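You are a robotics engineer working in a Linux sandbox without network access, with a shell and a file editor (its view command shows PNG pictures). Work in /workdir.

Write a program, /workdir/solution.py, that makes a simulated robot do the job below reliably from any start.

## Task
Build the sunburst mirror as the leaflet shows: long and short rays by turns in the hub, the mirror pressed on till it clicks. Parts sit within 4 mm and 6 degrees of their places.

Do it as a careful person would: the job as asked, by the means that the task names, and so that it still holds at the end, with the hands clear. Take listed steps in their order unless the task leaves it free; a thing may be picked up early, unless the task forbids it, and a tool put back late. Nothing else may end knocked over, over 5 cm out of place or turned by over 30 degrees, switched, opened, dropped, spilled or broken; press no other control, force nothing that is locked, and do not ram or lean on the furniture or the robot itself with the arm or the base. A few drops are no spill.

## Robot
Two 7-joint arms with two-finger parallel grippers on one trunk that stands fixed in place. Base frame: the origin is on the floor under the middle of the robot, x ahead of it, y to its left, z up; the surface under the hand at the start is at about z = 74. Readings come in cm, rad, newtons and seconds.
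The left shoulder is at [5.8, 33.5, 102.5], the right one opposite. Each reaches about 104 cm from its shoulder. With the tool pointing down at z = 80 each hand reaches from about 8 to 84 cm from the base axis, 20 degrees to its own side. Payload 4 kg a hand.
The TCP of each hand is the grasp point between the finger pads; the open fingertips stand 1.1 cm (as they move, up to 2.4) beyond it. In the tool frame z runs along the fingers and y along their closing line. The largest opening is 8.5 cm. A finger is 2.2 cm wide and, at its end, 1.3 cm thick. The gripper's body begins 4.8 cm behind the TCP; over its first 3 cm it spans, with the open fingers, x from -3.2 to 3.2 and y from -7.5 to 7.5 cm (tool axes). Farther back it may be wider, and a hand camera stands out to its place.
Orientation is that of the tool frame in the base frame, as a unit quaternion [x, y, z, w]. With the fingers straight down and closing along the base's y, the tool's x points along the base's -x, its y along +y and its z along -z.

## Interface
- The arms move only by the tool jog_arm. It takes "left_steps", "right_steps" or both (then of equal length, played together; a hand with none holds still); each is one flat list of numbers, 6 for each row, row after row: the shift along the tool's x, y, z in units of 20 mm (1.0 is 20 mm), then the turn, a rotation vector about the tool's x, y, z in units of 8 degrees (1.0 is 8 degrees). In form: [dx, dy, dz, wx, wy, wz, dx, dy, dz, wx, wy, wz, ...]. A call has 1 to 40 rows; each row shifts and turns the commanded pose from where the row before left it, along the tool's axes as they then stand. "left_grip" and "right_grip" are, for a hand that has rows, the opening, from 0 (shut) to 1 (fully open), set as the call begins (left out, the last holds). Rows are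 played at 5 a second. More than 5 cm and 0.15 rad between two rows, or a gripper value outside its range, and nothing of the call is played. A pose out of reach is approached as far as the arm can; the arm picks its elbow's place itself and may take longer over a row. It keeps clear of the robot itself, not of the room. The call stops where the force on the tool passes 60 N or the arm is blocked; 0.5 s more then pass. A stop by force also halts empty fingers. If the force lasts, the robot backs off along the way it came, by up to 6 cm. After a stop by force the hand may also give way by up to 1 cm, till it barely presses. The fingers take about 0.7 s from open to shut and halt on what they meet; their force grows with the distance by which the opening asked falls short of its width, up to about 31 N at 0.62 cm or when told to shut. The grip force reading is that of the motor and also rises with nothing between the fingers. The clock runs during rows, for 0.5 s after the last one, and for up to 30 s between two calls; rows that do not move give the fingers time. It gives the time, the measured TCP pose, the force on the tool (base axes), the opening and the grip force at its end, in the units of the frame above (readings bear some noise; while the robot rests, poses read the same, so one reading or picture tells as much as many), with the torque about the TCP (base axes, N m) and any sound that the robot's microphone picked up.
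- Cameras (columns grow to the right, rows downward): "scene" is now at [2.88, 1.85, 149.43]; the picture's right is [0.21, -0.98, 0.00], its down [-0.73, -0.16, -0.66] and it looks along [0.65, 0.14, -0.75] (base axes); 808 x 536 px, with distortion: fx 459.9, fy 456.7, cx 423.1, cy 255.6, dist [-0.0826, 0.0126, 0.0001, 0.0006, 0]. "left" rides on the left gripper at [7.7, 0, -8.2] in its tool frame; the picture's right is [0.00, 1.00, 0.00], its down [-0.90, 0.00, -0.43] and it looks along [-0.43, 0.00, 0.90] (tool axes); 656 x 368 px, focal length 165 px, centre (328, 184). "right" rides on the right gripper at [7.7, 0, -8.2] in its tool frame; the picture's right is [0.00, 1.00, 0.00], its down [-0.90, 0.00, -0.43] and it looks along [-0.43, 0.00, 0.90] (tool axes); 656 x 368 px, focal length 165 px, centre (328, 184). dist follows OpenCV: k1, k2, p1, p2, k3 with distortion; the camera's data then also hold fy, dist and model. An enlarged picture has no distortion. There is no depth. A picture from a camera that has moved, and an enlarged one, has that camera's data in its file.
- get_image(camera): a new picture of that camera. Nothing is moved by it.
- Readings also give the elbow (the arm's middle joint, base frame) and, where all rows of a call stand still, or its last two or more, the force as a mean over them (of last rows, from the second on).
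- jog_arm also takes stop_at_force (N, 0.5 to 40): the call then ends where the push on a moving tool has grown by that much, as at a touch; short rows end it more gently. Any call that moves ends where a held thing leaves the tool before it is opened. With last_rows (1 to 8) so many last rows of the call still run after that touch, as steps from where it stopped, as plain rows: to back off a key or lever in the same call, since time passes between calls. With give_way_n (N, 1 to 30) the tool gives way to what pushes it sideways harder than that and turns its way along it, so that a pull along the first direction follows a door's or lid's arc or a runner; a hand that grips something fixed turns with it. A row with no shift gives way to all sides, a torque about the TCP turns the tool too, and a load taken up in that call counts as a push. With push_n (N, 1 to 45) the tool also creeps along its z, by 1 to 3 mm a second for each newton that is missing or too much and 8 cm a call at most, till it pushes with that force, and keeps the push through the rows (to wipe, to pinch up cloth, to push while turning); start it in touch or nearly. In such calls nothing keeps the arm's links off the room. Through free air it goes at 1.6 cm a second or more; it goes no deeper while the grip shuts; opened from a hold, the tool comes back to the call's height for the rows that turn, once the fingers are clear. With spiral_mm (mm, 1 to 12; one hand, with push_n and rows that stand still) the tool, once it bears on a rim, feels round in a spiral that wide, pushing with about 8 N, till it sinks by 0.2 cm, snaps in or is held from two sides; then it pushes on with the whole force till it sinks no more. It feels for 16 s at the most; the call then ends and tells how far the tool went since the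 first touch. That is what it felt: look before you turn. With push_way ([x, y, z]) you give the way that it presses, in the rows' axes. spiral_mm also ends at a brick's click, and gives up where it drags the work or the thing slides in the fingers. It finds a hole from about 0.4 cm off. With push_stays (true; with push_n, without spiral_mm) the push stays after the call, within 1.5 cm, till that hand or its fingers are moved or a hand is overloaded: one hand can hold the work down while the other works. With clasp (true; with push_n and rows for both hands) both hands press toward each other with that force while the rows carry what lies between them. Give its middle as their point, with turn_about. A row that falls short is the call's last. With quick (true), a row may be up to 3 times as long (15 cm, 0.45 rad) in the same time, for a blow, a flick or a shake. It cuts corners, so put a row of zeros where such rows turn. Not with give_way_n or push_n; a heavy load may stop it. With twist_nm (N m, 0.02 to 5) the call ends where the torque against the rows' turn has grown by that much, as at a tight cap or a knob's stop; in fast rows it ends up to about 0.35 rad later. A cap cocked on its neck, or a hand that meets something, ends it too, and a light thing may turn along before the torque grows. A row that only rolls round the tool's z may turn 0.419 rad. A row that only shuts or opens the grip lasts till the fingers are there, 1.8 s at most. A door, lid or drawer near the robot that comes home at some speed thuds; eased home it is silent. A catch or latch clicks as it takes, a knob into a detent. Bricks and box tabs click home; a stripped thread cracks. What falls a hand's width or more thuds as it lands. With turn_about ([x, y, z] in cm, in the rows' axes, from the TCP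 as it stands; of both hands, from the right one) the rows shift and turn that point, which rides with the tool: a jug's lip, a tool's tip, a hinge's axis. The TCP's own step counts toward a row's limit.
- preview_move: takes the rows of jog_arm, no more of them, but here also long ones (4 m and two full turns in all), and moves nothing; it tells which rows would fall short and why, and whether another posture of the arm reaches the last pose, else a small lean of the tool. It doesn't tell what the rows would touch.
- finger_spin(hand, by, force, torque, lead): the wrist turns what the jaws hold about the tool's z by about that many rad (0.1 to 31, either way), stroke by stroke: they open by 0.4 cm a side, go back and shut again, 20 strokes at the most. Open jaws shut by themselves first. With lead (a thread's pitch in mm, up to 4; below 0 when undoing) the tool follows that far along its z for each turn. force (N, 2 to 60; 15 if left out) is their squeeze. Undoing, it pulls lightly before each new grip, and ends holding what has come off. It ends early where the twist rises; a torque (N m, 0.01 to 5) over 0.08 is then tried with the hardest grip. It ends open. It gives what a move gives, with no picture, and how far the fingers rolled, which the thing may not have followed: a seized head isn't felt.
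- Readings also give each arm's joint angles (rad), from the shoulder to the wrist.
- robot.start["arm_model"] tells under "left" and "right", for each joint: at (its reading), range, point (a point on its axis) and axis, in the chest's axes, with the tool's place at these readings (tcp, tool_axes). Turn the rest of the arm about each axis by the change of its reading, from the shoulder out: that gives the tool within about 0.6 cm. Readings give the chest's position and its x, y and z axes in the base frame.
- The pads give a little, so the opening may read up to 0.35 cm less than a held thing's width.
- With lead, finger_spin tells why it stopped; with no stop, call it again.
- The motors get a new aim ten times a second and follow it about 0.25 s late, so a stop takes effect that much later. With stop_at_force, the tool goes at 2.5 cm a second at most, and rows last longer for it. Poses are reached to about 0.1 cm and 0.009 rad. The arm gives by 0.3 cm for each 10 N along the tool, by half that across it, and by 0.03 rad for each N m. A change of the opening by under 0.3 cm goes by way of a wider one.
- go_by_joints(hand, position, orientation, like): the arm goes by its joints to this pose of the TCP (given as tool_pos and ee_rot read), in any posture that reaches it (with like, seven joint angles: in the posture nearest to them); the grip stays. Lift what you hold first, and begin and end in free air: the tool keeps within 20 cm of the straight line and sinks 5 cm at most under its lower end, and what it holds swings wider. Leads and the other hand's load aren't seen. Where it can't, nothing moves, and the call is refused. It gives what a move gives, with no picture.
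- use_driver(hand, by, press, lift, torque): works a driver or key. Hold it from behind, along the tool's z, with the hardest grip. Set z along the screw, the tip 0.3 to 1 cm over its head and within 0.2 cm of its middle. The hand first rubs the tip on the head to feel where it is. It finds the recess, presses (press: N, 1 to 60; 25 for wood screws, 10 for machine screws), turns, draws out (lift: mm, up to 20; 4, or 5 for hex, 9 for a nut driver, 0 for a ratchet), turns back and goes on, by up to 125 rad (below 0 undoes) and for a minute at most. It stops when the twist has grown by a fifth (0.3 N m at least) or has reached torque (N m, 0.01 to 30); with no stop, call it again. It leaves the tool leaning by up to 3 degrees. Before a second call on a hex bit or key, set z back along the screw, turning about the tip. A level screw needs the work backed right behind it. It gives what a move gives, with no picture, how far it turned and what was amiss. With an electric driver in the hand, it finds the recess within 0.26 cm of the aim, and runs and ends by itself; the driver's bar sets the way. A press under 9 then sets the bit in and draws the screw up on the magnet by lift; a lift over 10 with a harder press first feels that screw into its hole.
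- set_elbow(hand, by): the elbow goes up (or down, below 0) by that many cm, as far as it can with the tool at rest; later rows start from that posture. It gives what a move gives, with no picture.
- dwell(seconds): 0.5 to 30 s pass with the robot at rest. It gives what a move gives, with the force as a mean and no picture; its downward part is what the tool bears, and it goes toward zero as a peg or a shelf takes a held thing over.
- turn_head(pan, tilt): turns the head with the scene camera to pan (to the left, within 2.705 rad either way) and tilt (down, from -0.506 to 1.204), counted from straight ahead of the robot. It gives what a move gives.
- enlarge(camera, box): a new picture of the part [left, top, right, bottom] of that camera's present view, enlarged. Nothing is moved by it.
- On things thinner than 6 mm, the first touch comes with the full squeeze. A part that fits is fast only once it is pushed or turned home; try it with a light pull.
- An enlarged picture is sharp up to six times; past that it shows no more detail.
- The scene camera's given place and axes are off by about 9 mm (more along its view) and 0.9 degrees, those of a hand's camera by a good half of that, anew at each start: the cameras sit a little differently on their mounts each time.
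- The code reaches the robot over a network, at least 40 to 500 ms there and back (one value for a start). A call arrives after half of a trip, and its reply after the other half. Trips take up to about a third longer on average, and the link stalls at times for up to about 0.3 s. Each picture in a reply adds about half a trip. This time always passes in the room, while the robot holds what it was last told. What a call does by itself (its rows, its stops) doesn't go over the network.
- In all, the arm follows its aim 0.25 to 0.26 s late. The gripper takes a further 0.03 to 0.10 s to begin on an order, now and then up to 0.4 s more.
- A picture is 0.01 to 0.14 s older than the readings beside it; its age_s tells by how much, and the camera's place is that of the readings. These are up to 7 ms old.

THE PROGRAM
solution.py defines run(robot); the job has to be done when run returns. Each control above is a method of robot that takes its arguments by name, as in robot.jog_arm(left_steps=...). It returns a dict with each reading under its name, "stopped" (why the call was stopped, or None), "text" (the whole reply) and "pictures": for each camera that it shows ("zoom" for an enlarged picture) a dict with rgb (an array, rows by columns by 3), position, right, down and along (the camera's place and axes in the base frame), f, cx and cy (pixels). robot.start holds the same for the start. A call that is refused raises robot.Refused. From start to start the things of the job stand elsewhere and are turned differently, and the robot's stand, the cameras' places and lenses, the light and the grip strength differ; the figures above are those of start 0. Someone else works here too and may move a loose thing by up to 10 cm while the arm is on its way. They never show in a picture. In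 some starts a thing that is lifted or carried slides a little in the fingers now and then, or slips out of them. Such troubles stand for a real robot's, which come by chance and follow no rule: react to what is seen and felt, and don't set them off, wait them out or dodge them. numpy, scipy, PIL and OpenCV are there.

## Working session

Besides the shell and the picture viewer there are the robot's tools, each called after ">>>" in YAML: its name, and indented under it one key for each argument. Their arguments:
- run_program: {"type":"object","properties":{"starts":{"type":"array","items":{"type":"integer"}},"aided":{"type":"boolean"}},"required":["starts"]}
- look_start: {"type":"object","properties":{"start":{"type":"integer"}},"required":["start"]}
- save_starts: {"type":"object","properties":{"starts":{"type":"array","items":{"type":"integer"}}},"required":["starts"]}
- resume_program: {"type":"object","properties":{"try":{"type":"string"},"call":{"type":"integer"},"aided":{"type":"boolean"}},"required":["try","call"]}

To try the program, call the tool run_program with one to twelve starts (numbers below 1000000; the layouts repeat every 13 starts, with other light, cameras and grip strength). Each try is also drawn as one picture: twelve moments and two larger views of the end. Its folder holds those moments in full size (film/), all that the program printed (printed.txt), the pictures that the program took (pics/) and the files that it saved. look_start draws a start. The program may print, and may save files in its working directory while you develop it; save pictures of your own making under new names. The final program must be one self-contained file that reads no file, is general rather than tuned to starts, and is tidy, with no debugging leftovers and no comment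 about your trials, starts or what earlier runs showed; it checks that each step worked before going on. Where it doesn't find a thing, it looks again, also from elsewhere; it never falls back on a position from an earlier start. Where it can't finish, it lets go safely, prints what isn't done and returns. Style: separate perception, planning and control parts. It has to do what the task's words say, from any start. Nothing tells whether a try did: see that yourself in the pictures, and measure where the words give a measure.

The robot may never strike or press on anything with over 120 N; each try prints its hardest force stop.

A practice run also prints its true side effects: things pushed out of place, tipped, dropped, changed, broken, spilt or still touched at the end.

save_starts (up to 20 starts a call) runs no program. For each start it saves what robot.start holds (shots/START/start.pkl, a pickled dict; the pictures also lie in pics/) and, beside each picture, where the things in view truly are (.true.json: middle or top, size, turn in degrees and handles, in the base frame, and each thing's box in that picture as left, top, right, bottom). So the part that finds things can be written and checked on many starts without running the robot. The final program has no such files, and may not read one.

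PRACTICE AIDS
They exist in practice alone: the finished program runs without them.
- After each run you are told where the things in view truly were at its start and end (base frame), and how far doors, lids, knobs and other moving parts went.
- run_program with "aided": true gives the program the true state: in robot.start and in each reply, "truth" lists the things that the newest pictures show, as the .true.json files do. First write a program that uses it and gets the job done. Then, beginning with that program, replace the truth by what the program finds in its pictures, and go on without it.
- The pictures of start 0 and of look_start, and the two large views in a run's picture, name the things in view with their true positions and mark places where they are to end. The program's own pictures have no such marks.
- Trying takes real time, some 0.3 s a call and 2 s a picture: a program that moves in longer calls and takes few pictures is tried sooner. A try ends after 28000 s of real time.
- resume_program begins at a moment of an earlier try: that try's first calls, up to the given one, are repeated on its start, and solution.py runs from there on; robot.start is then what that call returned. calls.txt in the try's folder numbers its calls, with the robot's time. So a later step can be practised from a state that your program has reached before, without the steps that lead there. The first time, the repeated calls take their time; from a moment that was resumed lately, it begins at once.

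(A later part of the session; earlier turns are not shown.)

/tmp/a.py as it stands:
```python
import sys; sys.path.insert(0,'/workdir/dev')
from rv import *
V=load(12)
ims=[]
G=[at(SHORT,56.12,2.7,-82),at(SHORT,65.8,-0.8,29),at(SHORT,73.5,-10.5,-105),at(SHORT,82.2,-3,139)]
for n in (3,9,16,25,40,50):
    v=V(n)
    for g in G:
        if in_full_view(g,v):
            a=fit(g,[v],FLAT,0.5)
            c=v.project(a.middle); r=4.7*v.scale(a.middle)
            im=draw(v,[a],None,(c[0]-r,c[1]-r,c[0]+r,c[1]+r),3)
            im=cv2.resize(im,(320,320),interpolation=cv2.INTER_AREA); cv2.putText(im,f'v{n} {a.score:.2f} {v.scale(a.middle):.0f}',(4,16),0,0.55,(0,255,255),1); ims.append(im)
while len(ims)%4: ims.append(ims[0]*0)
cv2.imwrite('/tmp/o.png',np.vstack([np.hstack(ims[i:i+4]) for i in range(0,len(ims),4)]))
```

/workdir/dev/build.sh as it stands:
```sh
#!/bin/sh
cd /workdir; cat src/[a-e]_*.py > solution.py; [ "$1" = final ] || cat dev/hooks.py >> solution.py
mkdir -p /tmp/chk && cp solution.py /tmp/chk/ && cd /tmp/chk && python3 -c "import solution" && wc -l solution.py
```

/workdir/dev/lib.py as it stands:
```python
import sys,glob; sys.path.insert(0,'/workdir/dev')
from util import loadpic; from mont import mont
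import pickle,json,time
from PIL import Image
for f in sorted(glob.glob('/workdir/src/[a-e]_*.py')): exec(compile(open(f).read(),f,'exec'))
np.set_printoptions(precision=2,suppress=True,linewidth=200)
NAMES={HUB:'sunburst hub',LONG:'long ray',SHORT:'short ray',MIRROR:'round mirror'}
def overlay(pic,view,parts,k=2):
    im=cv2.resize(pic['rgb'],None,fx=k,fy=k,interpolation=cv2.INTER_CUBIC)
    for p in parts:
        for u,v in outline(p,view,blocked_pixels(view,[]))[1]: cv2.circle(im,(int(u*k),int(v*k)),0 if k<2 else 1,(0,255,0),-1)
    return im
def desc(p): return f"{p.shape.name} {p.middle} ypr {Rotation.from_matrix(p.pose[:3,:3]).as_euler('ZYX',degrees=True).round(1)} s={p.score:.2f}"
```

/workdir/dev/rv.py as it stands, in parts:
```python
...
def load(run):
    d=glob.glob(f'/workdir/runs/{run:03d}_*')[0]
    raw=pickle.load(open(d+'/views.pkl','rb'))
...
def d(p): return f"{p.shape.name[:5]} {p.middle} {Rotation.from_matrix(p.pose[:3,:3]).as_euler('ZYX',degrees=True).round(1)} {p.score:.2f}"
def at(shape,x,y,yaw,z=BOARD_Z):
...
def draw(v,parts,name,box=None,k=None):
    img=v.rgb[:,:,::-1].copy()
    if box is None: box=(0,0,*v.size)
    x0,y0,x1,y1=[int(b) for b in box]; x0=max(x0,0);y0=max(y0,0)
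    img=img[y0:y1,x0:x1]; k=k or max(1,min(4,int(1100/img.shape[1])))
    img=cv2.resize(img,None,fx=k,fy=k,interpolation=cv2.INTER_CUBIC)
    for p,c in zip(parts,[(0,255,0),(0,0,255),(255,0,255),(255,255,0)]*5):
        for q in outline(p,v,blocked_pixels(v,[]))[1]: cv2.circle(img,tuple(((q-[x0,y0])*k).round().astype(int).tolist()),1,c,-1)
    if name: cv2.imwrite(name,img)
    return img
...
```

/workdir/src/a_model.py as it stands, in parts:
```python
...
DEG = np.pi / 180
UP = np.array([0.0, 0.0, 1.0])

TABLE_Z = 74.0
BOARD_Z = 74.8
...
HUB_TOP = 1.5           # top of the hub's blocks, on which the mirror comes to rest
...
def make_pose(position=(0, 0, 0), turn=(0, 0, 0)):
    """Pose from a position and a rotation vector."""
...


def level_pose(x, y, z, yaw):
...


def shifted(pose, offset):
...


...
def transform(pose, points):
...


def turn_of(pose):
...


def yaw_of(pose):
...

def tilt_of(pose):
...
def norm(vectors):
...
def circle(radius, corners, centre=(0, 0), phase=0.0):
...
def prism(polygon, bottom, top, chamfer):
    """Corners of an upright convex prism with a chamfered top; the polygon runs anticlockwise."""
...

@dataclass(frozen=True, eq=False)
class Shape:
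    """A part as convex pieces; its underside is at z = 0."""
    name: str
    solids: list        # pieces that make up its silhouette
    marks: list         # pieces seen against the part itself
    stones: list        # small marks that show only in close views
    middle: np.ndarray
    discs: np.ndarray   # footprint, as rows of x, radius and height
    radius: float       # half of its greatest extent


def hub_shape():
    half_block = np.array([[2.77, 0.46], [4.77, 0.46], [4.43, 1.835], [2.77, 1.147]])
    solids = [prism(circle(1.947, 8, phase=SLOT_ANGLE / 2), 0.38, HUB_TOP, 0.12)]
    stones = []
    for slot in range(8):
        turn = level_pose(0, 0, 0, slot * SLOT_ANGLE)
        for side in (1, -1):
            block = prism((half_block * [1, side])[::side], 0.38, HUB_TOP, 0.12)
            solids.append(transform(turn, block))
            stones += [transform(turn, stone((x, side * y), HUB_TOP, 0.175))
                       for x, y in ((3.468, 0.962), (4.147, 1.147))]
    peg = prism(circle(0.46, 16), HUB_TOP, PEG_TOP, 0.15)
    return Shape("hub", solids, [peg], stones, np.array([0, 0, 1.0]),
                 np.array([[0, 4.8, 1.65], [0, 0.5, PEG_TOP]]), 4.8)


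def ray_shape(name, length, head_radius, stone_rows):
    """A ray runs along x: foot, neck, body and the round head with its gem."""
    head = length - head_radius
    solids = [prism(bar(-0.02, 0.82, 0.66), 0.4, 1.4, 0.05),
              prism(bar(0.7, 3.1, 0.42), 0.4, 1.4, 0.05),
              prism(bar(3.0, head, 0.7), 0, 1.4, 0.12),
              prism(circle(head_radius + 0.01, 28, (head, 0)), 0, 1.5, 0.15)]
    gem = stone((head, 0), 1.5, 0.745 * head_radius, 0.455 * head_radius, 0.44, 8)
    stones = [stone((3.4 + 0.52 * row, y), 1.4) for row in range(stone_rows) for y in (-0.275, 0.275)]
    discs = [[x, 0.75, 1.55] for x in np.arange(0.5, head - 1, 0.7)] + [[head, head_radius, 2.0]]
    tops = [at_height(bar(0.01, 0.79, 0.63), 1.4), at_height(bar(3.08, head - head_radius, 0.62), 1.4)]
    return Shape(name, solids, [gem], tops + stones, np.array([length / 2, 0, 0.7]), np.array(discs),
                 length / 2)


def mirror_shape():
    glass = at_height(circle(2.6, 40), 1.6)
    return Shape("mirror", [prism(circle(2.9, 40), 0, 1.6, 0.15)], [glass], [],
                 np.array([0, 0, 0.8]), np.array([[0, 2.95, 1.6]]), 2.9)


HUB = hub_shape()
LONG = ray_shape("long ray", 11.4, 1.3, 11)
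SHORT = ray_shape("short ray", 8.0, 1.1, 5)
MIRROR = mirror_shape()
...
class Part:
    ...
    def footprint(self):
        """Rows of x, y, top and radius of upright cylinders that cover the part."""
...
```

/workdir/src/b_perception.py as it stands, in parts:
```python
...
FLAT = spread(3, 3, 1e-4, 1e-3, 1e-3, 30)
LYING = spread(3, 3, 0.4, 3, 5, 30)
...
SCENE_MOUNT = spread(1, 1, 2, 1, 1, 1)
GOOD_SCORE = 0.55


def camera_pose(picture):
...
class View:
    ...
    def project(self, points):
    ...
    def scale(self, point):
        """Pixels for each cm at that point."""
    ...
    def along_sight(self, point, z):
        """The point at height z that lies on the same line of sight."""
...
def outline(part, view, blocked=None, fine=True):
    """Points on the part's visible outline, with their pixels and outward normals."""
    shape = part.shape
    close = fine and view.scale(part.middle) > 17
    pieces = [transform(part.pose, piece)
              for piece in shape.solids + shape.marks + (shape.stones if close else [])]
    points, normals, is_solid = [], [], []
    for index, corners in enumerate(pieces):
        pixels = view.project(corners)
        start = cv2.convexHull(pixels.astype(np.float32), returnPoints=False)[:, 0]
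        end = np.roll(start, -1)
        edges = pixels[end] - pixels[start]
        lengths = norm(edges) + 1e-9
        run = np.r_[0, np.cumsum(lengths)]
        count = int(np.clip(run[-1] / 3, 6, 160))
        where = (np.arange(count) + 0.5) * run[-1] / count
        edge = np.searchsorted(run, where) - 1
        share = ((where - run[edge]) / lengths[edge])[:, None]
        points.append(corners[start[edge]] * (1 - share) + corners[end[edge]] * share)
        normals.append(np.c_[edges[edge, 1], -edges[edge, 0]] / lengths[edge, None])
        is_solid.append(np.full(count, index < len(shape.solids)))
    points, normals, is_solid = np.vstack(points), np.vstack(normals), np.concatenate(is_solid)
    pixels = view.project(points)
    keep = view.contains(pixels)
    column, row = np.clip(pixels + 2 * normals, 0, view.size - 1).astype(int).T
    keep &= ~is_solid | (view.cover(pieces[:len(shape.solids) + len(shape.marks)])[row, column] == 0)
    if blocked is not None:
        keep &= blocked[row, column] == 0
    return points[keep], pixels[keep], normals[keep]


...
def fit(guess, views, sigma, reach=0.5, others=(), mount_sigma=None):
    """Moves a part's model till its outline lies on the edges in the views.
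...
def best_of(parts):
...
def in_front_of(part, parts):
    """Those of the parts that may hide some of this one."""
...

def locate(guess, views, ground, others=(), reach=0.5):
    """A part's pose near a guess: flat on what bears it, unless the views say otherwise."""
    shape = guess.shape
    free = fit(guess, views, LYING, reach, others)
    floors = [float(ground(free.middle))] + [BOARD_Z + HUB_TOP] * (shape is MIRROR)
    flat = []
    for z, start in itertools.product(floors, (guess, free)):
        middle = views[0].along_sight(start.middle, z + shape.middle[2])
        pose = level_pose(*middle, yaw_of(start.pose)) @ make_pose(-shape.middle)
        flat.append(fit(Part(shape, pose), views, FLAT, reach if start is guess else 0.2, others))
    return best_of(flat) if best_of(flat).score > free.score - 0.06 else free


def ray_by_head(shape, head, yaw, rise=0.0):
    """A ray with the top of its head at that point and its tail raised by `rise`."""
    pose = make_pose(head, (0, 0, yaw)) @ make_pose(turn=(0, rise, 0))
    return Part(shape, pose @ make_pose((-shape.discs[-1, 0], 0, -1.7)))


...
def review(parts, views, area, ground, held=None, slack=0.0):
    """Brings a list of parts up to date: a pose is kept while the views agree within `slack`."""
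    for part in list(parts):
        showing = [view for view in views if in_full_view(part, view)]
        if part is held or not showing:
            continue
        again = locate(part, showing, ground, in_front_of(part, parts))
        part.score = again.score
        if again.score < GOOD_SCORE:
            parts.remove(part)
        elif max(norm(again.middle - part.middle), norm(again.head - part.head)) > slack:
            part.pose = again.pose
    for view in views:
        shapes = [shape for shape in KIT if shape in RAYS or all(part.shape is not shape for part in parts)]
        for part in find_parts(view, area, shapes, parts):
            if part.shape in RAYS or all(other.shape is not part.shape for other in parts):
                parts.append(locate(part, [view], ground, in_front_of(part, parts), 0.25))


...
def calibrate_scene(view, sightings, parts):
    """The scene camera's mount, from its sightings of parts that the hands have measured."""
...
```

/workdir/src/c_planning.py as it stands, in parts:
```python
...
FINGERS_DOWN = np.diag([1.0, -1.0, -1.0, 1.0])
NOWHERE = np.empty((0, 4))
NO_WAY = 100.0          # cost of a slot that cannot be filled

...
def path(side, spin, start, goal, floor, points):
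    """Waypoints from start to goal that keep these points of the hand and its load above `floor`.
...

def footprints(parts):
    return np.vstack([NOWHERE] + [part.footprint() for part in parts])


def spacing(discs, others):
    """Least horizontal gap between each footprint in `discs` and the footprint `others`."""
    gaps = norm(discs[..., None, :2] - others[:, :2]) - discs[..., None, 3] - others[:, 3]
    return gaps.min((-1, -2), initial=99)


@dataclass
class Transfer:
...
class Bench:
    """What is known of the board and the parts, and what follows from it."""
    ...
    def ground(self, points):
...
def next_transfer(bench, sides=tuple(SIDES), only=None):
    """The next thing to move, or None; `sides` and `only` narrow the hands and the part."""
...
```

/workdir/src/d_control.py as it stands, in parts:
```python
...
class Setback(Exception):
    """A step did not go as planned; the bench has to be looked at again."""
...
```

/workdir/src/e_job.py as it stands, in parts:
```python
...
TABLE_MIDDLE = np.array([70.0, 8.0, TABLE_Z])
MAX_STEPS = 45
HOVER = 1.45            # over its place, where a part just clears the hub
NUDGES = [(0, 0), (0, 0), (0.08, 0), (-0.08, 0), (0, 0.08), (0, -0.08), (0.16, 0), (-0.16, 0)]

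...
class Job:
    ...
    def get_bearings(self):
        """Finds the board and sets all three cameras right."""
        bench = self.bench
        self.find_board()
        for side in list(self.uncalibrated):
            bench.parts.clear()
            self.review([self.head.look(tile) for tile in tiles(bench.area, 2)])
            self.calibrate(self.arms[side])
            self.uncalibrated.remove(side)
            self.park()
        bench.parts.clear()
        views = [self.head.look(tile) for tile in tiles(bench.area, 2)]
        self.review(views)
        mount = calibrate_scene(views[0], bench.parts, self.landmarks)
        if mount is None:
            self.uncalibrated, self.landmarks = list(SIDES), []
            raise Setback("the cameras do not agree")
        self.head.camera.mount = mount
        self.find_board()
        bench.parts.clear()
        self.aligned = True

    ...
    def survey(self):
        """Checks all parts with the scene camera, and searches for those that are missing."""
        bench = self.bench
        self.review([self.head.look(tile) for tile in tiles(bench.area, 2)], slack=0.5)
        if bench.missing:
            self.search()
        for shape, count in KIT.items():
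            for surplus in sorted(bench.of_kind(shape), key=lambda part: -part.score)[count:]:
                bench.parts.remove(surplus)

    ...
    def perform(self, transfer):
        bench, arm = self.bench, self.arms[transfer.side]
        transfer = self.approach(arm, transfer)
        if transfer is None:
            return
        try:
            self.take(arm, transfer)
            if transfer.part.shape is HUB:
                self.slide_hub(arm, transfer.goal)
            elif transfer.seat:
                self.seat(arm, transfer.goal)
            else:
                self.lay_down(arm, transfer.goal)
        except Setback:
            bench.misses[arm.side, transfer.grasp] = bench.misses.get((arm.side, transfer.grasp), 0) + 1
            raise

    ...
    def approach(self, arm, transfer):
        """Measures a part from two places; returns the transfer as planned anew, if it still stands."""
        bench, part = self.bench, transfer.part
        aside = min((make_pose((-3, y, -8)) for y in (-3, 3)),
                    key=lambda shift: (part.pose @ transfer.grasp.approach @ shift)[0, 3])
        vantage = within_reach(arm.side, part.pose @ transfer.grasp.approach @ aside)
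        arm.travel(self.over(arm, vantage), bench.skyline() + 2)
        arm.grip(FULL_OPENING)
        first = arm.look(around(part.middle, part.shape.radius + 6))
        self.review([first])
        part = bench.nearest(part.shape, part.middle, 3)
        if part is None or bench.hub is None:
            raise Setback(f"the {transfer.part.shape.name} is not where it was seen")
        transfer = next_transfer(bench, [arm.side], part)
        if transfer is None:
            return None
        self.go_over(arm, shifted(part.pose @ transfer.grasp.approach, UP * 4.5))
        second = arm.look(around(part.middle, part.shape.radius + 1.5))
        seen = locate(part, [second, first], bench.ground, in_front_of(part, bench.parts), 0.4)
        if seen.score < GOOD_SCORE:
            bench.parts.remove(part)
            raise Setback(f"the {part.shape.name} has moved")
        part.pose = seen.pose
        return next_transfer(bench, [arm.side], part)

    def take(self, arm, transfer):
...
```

View /tmp/o.png

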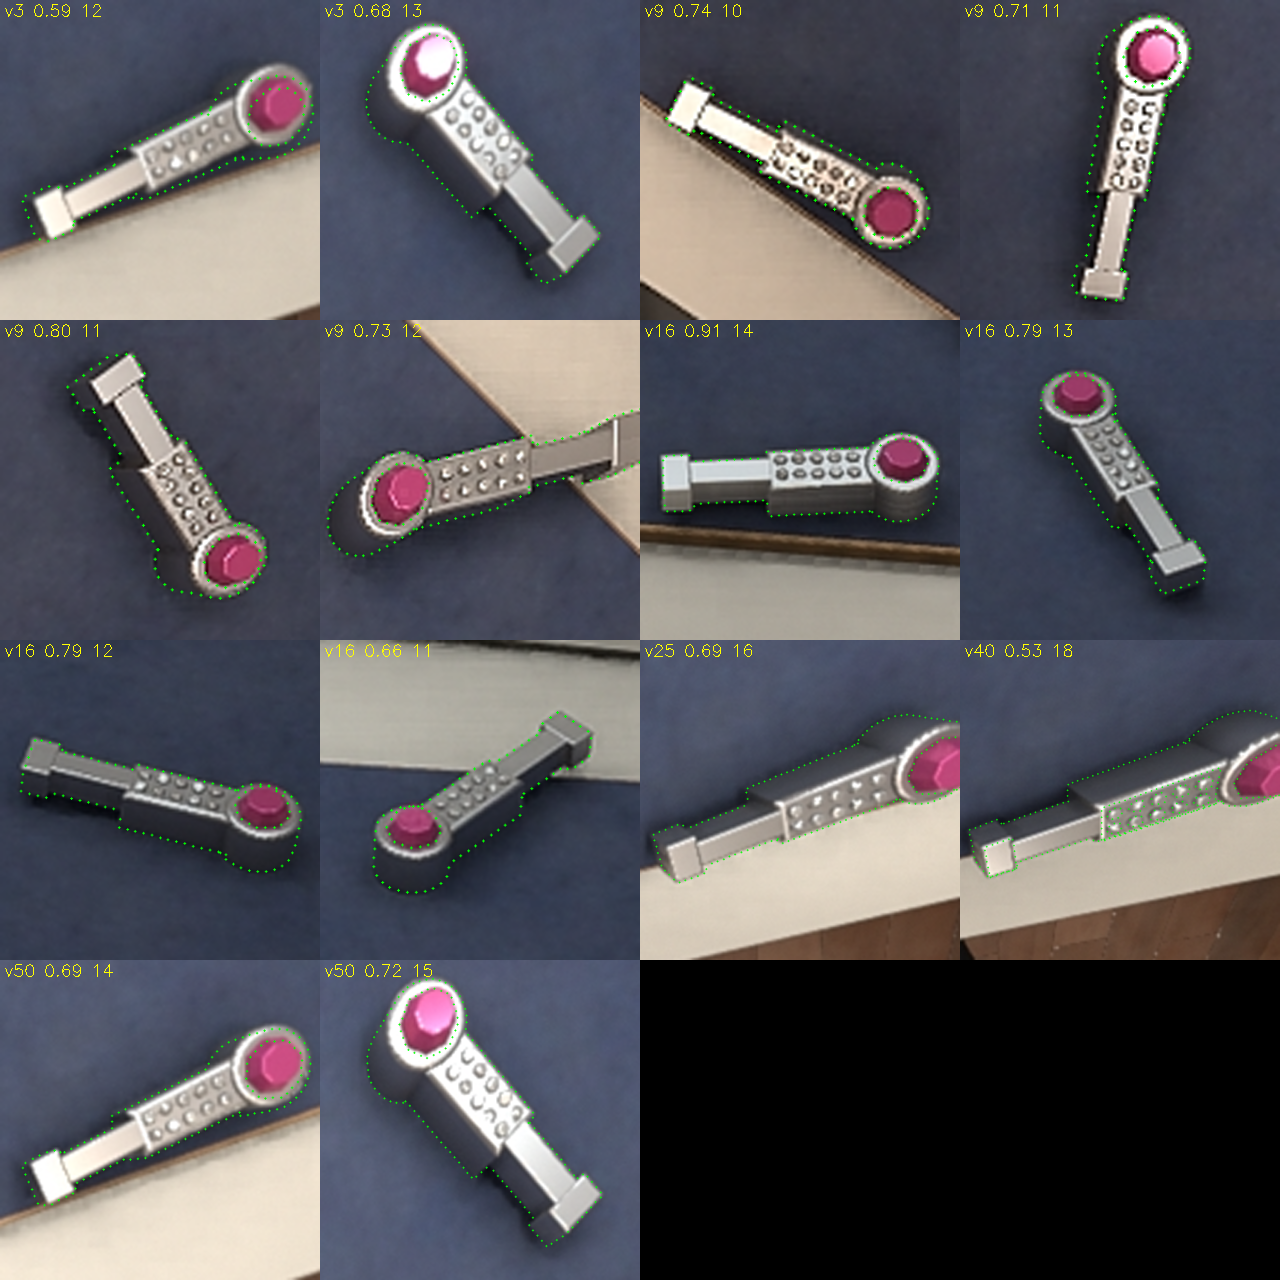

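```bash
cd /workdir && python3 - <<'EOF'
import re
a=open('src/a_model.py').read()
a=a.replace('''    solids: list        # pieces that make up its silhouette
''','''    solids: list
    bright: list        # the pieces whose joint silhouette stands out in a picture
''')
a=a.replace('''return Shape("hub", solids, [peg]''','''return Shape("hub", solids, solids, [peg]''')
a=a.replace('''def ray_shape(name, length, head_radius, stone_rows):
    """A ray runs along x: foot, neck, body and the round head with its gem."""''','''def ray_shape(name, length, head_radius, stone_rows, silver):
    """A ray runs along x: foot, neck, body and the round head with its gem."""''')
a=a.replace('''    return Shape(name, solids, [gem], tops + stones, np.array([length / 2, 0, 0.7]), np.array(discs),
                 length / 2)''','''    # Silver walls mirror the felt, so that only the top faces show.
    bright = [solid[solid[:, 2] > 1] for solid in solids] if silver else solids
    return Shape(name, solids, bright, [gem], stones + ([] if silver else tops),
                 np.array([length / 2, 0, 0.7]), np.array(discs), length / 2)''')
a=a.replace('''    return Shape("mirror", [prism(circle(2.9, 40), 0, 1.6, 0.15)], [glass], [],''','''    frame = prism(circle(2.9, 40), 0, 1.6, 0.15)
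    return Shape("mirror", [frame], [frame], [glass], [],''')
a=a.replace('1.3, 11)','1.3, 11, silver=False)').replace('1.1, 5)','1.1, 5, silver=True)')
a+='''

def footprints(parts):
    return np.vstack([NOWHERE] + [part.footprint() for part in parts])


def spacing(discs, others):
    """Least horizontal gap between each footprint in `discs` and the footprint `others`."""
    gaps = norm(discs[..., None, :2] - others[:, :2]) - discs[..., None, 3] - others[:, 3]
    return gaps.min((-1, -2), initial=99)
'''
a=a.replace('''UP = np.array([0.0, 0.0, 1.0])
''','''UP = np.array([0.0, 0.0, 1.0])
NOWHERE = np.empty((0, 4))     # an empty footprint
''')
open('src/a_model.py','w').write(a)

c=open('src/c_planning.py').read()
i=c.index('def footprints(parts)'); j=c.index('@dataclass\nclass Transfer')
c=c[:i]+c[j:]
c=c.replace('NOWHERE = np.empty((0, 4))\n','')
open('src/c_planning.py','w').write(c)

b=open('src/b_perception.py').read()
b=b.replace('''for piece in shape.solids + shape.marks + (shape.stones if close else [])]''','''for piece in shape.bright + shape.marks + (shape.stones if close else [])]''')
b=b.replace('index < len(shape.solids)','index < len(shape.bright)').replace('pieces[:len(shape.solids) + len(shape.marks)]','pieces[:len(shape.bright) + len(shape.marks)]')
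i=b.index('def locate('); j=b.index('def ray_by_head')
b=b[:i]+'''def clearances(part, ground):
    """Heights above the board or table of the corners of a part's underside."""
    corners = np.vstack(part.shape.solids)
    corners = transform(part.pose, corners[corners[:, 2] < corners[:, 2].min() + 0.1])
    return corners[:, 2] - corners[0, 2] * 0 - ground(corners) - (part.shape is HUB) * 0.38


def locate(guess, views, ground, parts=(), reach=0.5):
    """A part's pose near a guess, measured in the first view.

    One view hardly tells depth and tilt, so the part counts as flat unless it lies across
    the board's edge or another part; even then it has to rest on something.
    """
    shape, view = guess.shape, views[0]
    others = in_front_of(guess, parts)
    beside = footprints(part for part in parts if part is not guess and part.shape is not MIRROR)

    def laid_flat(part, reach):
        middle = view.along_sight(part.middle, BOARD_Z + HUB_TOP + shape.middle[2])
        if shape is not MIRROR or spacing(np.array([[*middle, 0.3]]), beside) > 0:
            middle = view.along_sight(middle, ground(part.middle) + shape.middle[2])
        pose = level_pose(*middle, yaw_of(part.pose)) @ make_pose(-shape.middle)
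        return fit(Part(shape, pose), [view], FLAT, reach, others)

    def stands_clear(part):
        return shape is HUB or spacing(part.footprint(), beside) > -0.25

    flat = laid_flat(guess, reach)
    if flat.score > SURE_SCORE and stands_clear(flat) and np.abs(clearances(flat, ground)).max() < 0.1:
        return flat
    free = fit(guess, views, LYING, reach, others)
    flat = best_of([flat, laid_flat(free, 0.2)])
    gap = clearances(free, ground).min()
    if gap < 0 or stands_clear(free):
        free.pose = shifted(free.pose, view.along_sight(free.middle, free.middle[2] - gap) - free.middle)
    free = fit(free, [view], FLAT, 0.15, others)
    return free if free.score > flat.score + 0.06 else flat


'''+b[j:]
b=b.replace("    return corners[:, 2] - corners[0, 2] * 0 - ground(corners) - (part.shape is HUB) * 0.38","    return corners[:, 2] - ground(corners)")
b=b.replace('''    corners = np.vstack(part.shape.solids)
    corners = transform(part.pose, corners[corners[:, 2] < corners[:, 2].min() + 0.1])
''','''    corners = np.vstack(part.shape.solids)
    corners = transform(part.pose, corners[corners[:, 2] == corners[:, 2].min()] * [1, 1, 0])
''')
b=b.replace('GOOD_SCORE = 0.55\n','GOOD_SCORE = 0.55\nSURE_SCORE = 0.68\n')
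b=b.replace('''        again = locate(part, showing, ground, in_front_of(part, parts))
        part.score = again.score
        if again.score < GOOD_SCORE:
            parts.remove(part)
        elif max(norm(again.middle - part.middle), norm(again.head - part.head)) > slack:
            part.pose = again.pose''','''        view = showing[0]
        again = locate(part, [view], ground, parts)
        shift = view.project([again.middle, again.head]) - view.project([part.middle, part.head])
        part.score = again.score
        if again.score < GOOD_SCORE:
            parts.remove(part)
        elif norm(shift).max() >= slack * view.scale(part.middle):
            part.pose = again.pose''')
b=b.replace("parts.append(locate(part, [view], ground, in_front_of(part, parts), 0.25))","parts.append(locate(part, [view], ground, parts, 0.25))")
open('src/b_perception.py','w').write(b)
e=open('src/e_job.py').read()
e=e.replace("bench.ground, in_front_of(part, bench.parts), 0.4)","bench.ground, bench.parts, 0.4)")
open('src/e_job.py','w').write(e)
EOF
cat dev/t_survey2.py; sed -i 's/k=k or max/k=k or max/' dev/rv.py; python3 /tmp/a.py; ls runs
```

```text
exec(open('/workdir/dev/lib.py').read())
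for s in (0,1,2,4,5,6,7,8,9,10,11,12):
    S=pickle.load(open(f'runs/006_start{s}/shots.pkl','rb')); T=S[0]['truth']; t0=time.time()
    v=View(S[0]['pic'],np.eye(4)); b=find_board(v,((42,-52),(98,68)))
    B=Bench(b); review(B.parts,[View(x['pic'],np.eye(4)) for x in S[1:]],B.area,B.ground); t1=time.time()-t0
    review(B.parts,[View(x['pic'],np.eye(4)) for x in S[1:]],B.area,B.ground,slack=.5)
    print(s,b[:2,3],round(yaw_of(b)/DEG,1),len(B.parts),{k.name:n for k,n in B.missing.items()},np.array([p.score for p in B.parts]),round(t1,1),round(time.time()-t0-t1,1))
002_start11
003_start11
004_start3
005_start3
006_start0
006_start1
006_start10
006_start11
006_start12
006_start2
006_start4
006_start5
006_start6
006_start7
006_start8
006_start9
007_start0
008_start0
008_start5
009_start0
009_start7
010_start0
011_start0
012_start0
```

View /tmp/o.png

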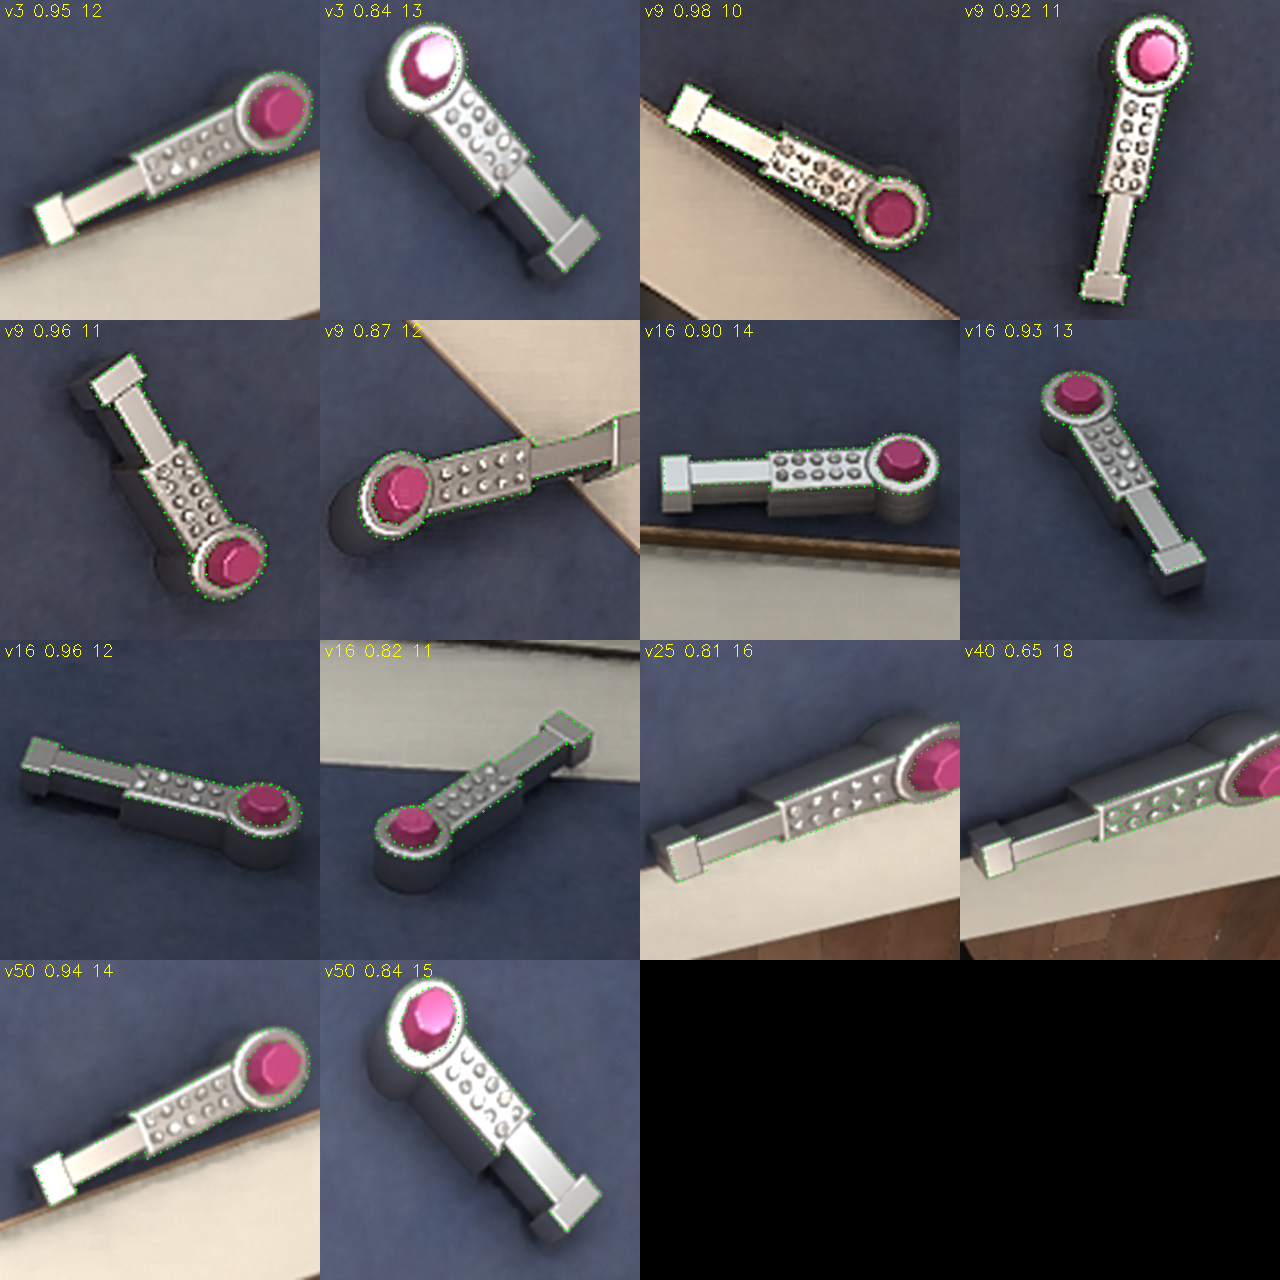

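```bash
cd /workdir && python3 dev/t_survey2.py; cat > /tmp/a.py <<'EOF'
import sys; sys.path.insert(0,'/workdir/dev')
from rv import *
V=load(12)
B=Bench(level_pose(69.5,14.5,BOARD_Z,0))
L=[at(HUB,66.33,11.9,27)]
for n in (3,9):
    review(L,[V(n)],(np.array([41,-13]),np.array([91,37])),B.ground,L[0],0.5)
    print(n); [print('  ',d(p)) for p in L]
vs=[V(13),V(14)]
print([v.pose[:3,3] for v in vs])
review(B.parts,vs,B.area,B.ground); [print('  ',d(p)) for p in B.parts]
m=calibrate_scene(vs[0],B.parts,[p for p in L if tilt_of(p.pose)<1e-3]); print(m[:3,3],turn_of(m)/DEG)
for v in vs: v.mount=m
B.parts=[]; review(B.parts,vs,B.area,B.ground); [print('  ',d(p)) for p in B.parts]
EOF
python3 /tmp/a.py
```

```text
0 [71.17 14.12] 0.9 10 {} [0.97 0.97 0.93 0.8  0.81 0.9  0.89 0.89 0.91 0.84] 3.9 0.5
1 [69.57  9.13] 1.5 9 {'short ray': 1} [0.92 0.88 0.9  0.72 0.88 0.89 0.88 0.78 0.88] 6.3 0.4
2 [72.94  0.69] 0.7 10 {} [0.85 0.92 0.93 0.92 0.74 0.82 0.77 0.92 0.84 0.82] 4.1 0.6
4 [68.42  8.91] 0.7 10 {} [0.97 0.91 0.91 0.86 0.82 0.9  0.91 0.9  0.9  0.86] 4.5 0.8
5 [68.31 16.56] 0.0 10 {} [0.94 0.93 0.88 0.84 0.89 0.85 0.82 0.83 0.7  0.87] 4.6 0.5
6 [69.3   9.71] -0.8 10 {} [0.97 0.97 0.97 0.9  0.83 0.92 0.92 0.93 0.92 0.88] 4.9 0.6
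7 [69.02 11.24] -4.3 10 {} [0.93 0.92 0.91 0.71 0.82 0.87 0.88 0.88 0.88 0.86] 4.2 0.5
8 [67.12 18.12] 0.0 10 {} [0.91 0.91 0.89 0.85 0.85 0.85 0.77 0.81 0.87 0.82] 4.4 0.5
9 [71.12  4.19] 0.0 10 {} [0.98 0.98 0.97 0.76 0.83 0.88 0.92 0.93 0.93 0.92] 4.2 0.4
10 [68.73  1.42] 0.4 10 {} [0.97 0.96 0.87 0.74 0.85 0.9  0.88 0.87 0.82 0.8 ] 4.4 0.6
11 [71.53 12.03] -0.8 10 {} [0.97 0.98 0.92 0.87 0.81 0.91 0.92 0.9  0.85 0.84] 4.4 0.5
12 [71.62  0.  ] 0.0 10 {} [0.86 0.97 0.97 0.98 0.95 0.85 0.85 0.91 0.93 0.91] 4.8 0.6
3
   hub [66.33 11.9  75.8 ] [27.  0.  0.] 0.00
   long  [72.99 27.9  75.5 ] [-112.1    0.     0. ] 0.86
   short [56.25  2.59 75.5 ] [-81.9  -0.    0. ] 0.95
   short [66.05 -0.8  75.5 ] [28.5  0.   0. ] 0.84
9
   hub [66.33 11.9  75.8 ] [27.  0.  0.] 0.00
   long  [72.99 27.9  75.5 ] [-112.1    0.     0. ] 0.86
   short [56.25  2.59 75.5 ] [-81.9  -0.    0. ] 0.98
   short [66.05 -0.8  75.5 ] [28.5  0.   0. ] 0.92
   long  [53.67 27.24 75.29] [116.7   3.9  -2.3] 0.83
   short [82.06 -3.17 75.5 ] [138.  -0.   0.] 0.87
[array([  3.07,   0.78, 149.47]), array([  3.07,   0.78, 149.47])]
   short [67.69 -0.89 75.5 ] [28.7 -0.   0. ] 0.96
   short [ 75.61 -10.61  75.5 ] [-103.5    0.     0. ] 0.97
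   short [57.92  2.51 75.5 ] [-80.5   0.   -0. ] 0.91
   short [84.15 -3.04 75.5 ] [138.9   0.   -0. ] 0.81
   mirro [ 65.09 -14.7   75.6 ] [-5.2 -0.  -0. ] 0.81
   hub [67.97 11.71 75.8 ] [27.9 -0.  -0. ] 0.90
   long  [66.31 32.56 75.5 ] [105.5   0.   -0. ] 0.91
   long  [74.37 27.49 75.5 ] [-111.5   -0.     0. ] 0.87
   long  [84.39 43.39 74.7 ] [-75.4  -0.   -0. ] 0.90
   long  [54.95 26.65 75.5 ] [121.7   0.   -0. ] 0.81
[ 0.15 -0.33 -2.38] [-0.89 -0.24  0.63]
   short [65.94 -0.85 75.5 ] [28.7 -0.   0. ] 0.97
   short [ 73.69 -10.73  75.5 ] [-104.    0.   -0.] 0.97
   short [56.2   2.64 75.5 ] [-81.3  -0.   -0. ] 0.91
   short [82.28 -3.13 75.5 ] [137.7  -0.   -0. ] 0.82
   mirro [ 63.16 -14.8   75.6 ] [-0.5 -0.  -0. ] 0.79
   hub [66.39 11.92 75.8 ] [27.4 -0.  -0. ] 0.86
   long  [64.97 33.17 75.5 ] [104.6  -0.    0. ] 0.92
   long  [72.98 27.9  75.5 ] [-111.9    0.     0. ] 0.92
   long  [82.33 43.5  75.5 ] [-76.5   0.   -0. ] 0.90
   long  [53.64 27.38 75.27] [116.7   5.4  -4.2] 0.88
```

```bash
cd /workdir && python3 - <<'EOF'
e=open('src/e_job.py').read()
e=e.replace("calibrate_scene(views[0], bench.parts, self.landmarks)","calibrate_scene(views[0], bench.parts, [part for part in self.landmarks if tilt_of(part.pose) < 0.01])")
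e=e.replace("slack=0.5","slack=SCENE_SLACK")
e=e.replace("MAX_STEPS = 45\n","MAX_STEPS = 45\nSCENE_SLACK = 0.7       # the scene camera overrules a hand's measurement only beyond this\n")
e=e.replace('''        transfer = self.approach(arm, transfer)
        if transfer is None:
            return
        try:
            self.take''','''        try:
            transfer = self.approach(arm, transfer)
            self.take''')
e=e.replace('''returns the transfer as planned anew, if it still stands."""''','''returns the transfer as planned anew."""''')
e=e.replace('''        transfer = next_transfer(bench, [arm.side], part)
        if transfer is None:
            return None
''','''        transfer = self.replan(arm, part)
''')
e=e.replace('''        return next_transfer(bench, [arm.side], part)
''','''        return self.replan(arm, part)

    def replan(self, arm, part):
        transfer = next_transfer(self.bench, [arm.side], part)
        if transfer is None:
            raise Setback(f"the plan for the {part.shape.name} does not stand a closer look")
        return transfer
''')
open('src/e_job.py','w').write(e)
EOF
dev/build.sh
```

```text
1774 solution.py
```

>>> run_program:
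  starts: [0,2,5]

```text
start 0: the program ran to its end; ended at 1343 s after 688 calls; force stops 0; side effects: none; picture: runs/013_start0/film.png
truly, at the start (base frame, cm): sunburst hub middle [66.3, 11.9, 75.9], turned -18.0 degrees; long ray middle [53.5, 27.1, 75.6], turned 117.0 degrees; short ray middle [56.1, 2.7, 75.8], turned -82.0 degrees; long ray middle [64.9, 32.9, 75.8], turned 105.0 degrees; short ray middle [65.8, -0.8, 75.8], turned 29.0 degrees; long ray middle [72.9, 27.7, 75.8], turned -112.0 degrees; short ray middle [73.5, -10.5, 75.8], turned -105.0 degrees; long ray middle [82.4, 43.3, 75.8], turned -77.0 degrees; short ray middle [82.2, -3.0, 75.8], turned 139.0 degrees; round mirror middle [62.9, -14.5, 75.6], turned -165.0 degrees; sunburst mirror project board middle [69.5, 14.5, 74.4], turned -90.0 degrees
truly, at the end (base frame, cm): sunburst hub middle [66.2, 11.9, 75.9], turned -18.0 degrees; long ray middle [72.9, 15.3, 75.8], turned 28.0 degrees; short ray middle [68.1, 17.5, 75.8], turned 71.0 degrees; long ray middle [59.5, 8.4, 75.8], turned -153.0 degrees; short ray middle [64.5, 6.2, 75.8], turned -107.0 degrees; long ray middle [69.7, 5.2, 75.8], turned -63.0 degrees; short ray middle [60.7, 13.6, 75.8], turned 162.0 degrees; long ray middle [62.7, 18.7, 75.8], turned 118.0 degrees; short ray middle [71.8, 10.1, 75.8], turned -18.0 degrees; round mirror middle [66.2, 11.9, 77.1], turned -154.0 degrees
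Setback: the plan for the long ray does not stand a closer look.
Setback: the plan for the long ray does not stand a closer look.
Setback: the plan for the long ray does not stand a closer look.
Setback: the place for the long ray is no longer free or within reach.
Setback: the place for the long ray is no longer free or within reach.
Setback: the plan for the short ray does not stand a closer look.
Setback: the plan for the long ray does not stand a closer look.
Setback: the plan for the short ray does not stand a closer look.
Setback: the plan for the long ray does not stand a closer look.
Setback: the plan for the long ray does not stand a closer look.
Setback: the plan for the long ray does not stand a closer look.
Setback: the plan for the long ray does not stand a closer look.
Done: the mirror has clicked and all parts sit within 3.0 mm and 3.7 degrees of their places.

start 2: the program ran to its end; ended at 801 s after 417 calls; force stops 0; side effects: none; picture: runs/013_start2/film.png
truly, at the start (base frame, cm): sunburst hub middle [68.6, -3.2, 75.9], turned 103.0 degrees; long ray middle [57.0, 16.7, 75.8], turned -173.0 degrees; short ray middle [55.9, -20.6, 75.8], turned -96.0 degrees; long ray middle [65.9, 24.2, 75.8], turned 86.0 degrees; short ray middle [62.0, -21.5, 75.8], turned -68.0 degrees; long ray middle [72.5, 28.7, 75.8], turned -115.0 degrees; short ray middle [73.7, -22.3, 75.8], turned -67.0 degrees; long ray middle [80.1, 15.4, 75.8], turned -120.0 degrees; short ray middle [82.4, -24.5, 75.8], turned -169.0 degrees; round mirror middle [63.3, -36.9, 75.2], turned -38.0 degrees; sunburst mirror project board middle [69.5, -0.5, 74.4], turned -90.0 degrees
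truly, at the end (base frame, cm): sunburst hub middle [68.6, -3.1, 75.9], turned 103.0 degrees; long ray middle [66.9, 4.2, 75.8], turned 104.0 degrees; short ray middle [65.5, -8.2, 75.8], turned -122.0 degrees; long ray middle [61.3, -4.9, 75.8], turned -166.0 degrees; short ray middle [63.5, 0.0, 75.8], turned 148.0 degrees; long ray middle [76.0, -1.6, 75.8], turned 11.0 degrees; short ray middle [71.7, 1.9, 75.8], turned 59.0 degrees; long ray middle [70.2, -10.5, 75.8], turned -77.0 degrees; short ray middle [73.6, -6.3, 75.8], turned -32.0 degrees; round mirror middle [68.6, -3.1, 77.1], turned -47.0 degrees
Setback: the hub has moved.
Setback: the plan for the long ray does not stand a closer look.
Setback: the plan for the long ray does not stand a closer look.
Setback: the mirror slipped out of the right hand.
Setback: the plan for the mirror does not stand a closer look.
Done: the mirror has clicked and all parts sit within 1.9 mm and 1.5 degrees of their places.

start 5: the program ran to its end; ended at 742 s after 417 calls; force stops 0; side effects: none; picture: runs/013_start5/film.png
truly, at the start (base frame, cm): sunburst hub middle [66.4, 15.1, 75.9], turned -134.0 degrees; long ray middle [54.8, 44.0, 75.8], turned -146.0 degrees; short ray middle [54.3, -4.6, 75.8], turned -167.0 degrees; long ray middle [64.9, 29.5, 75.8], turned -149.0 degrees; short ray middle [63.3, -8.2, 75.8], turned 82.0 degrees; long ray middle [65.6, 42.3, 75.8], turned -63.0 degrees; short ray middle [71.4, 0.4, 75.8], turned -114.0 degrees; long ray middle [77.8, 27.3, 75.8], turned 97.0 degrees; short ray middle [80.9, 7.2, 75.8], turned -46.0 degrees; round mirror middle [74.8, -16.2, 75.3], turned 49.0 degrees; sunburst mirror project board middle [69.5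, 19.5, 74.4], turned -90.0 degrees
truly, at the end (base frame, cm): sunburst hub middle [66.4, 15.1, 75.9], turned -134.0 degrees; long ray middle [61.1, 9.6, 75.8], turned -134.0 degrees; short ray middle [66.6, 9.2, 75.8], turned -87.0 degrees; long ray middle [61.0, 20.3, 75.8], turned 136.0 degrees; short ray middle [60.6, 14.9, 75.8], turned -179.0 degrees; long ray middle [71.7, 20.5, 75.8], turned 46.0 degrees; short ray middle [72.3, 15.2, 75.8], turned 0.0 degrees; long ray middle [71.9, 9.9, 75.8], turned -43.0 degrees; short ray middle [66.4, 20.9, 75.8], turned 90.0 degrees; round mirror middle [66.4, 15.1, 77.1], turned 56.0 degrees
Setback: the plan for the short ray does not stand a closer look.
Setback: the place for the mirror is no longer free or within reach.
Setback: the plan for the long ray does not stand a closer look.
Done: the mirror has clicked and all parts sit within 1.3 mm and 1.8 degrees of their places.
```

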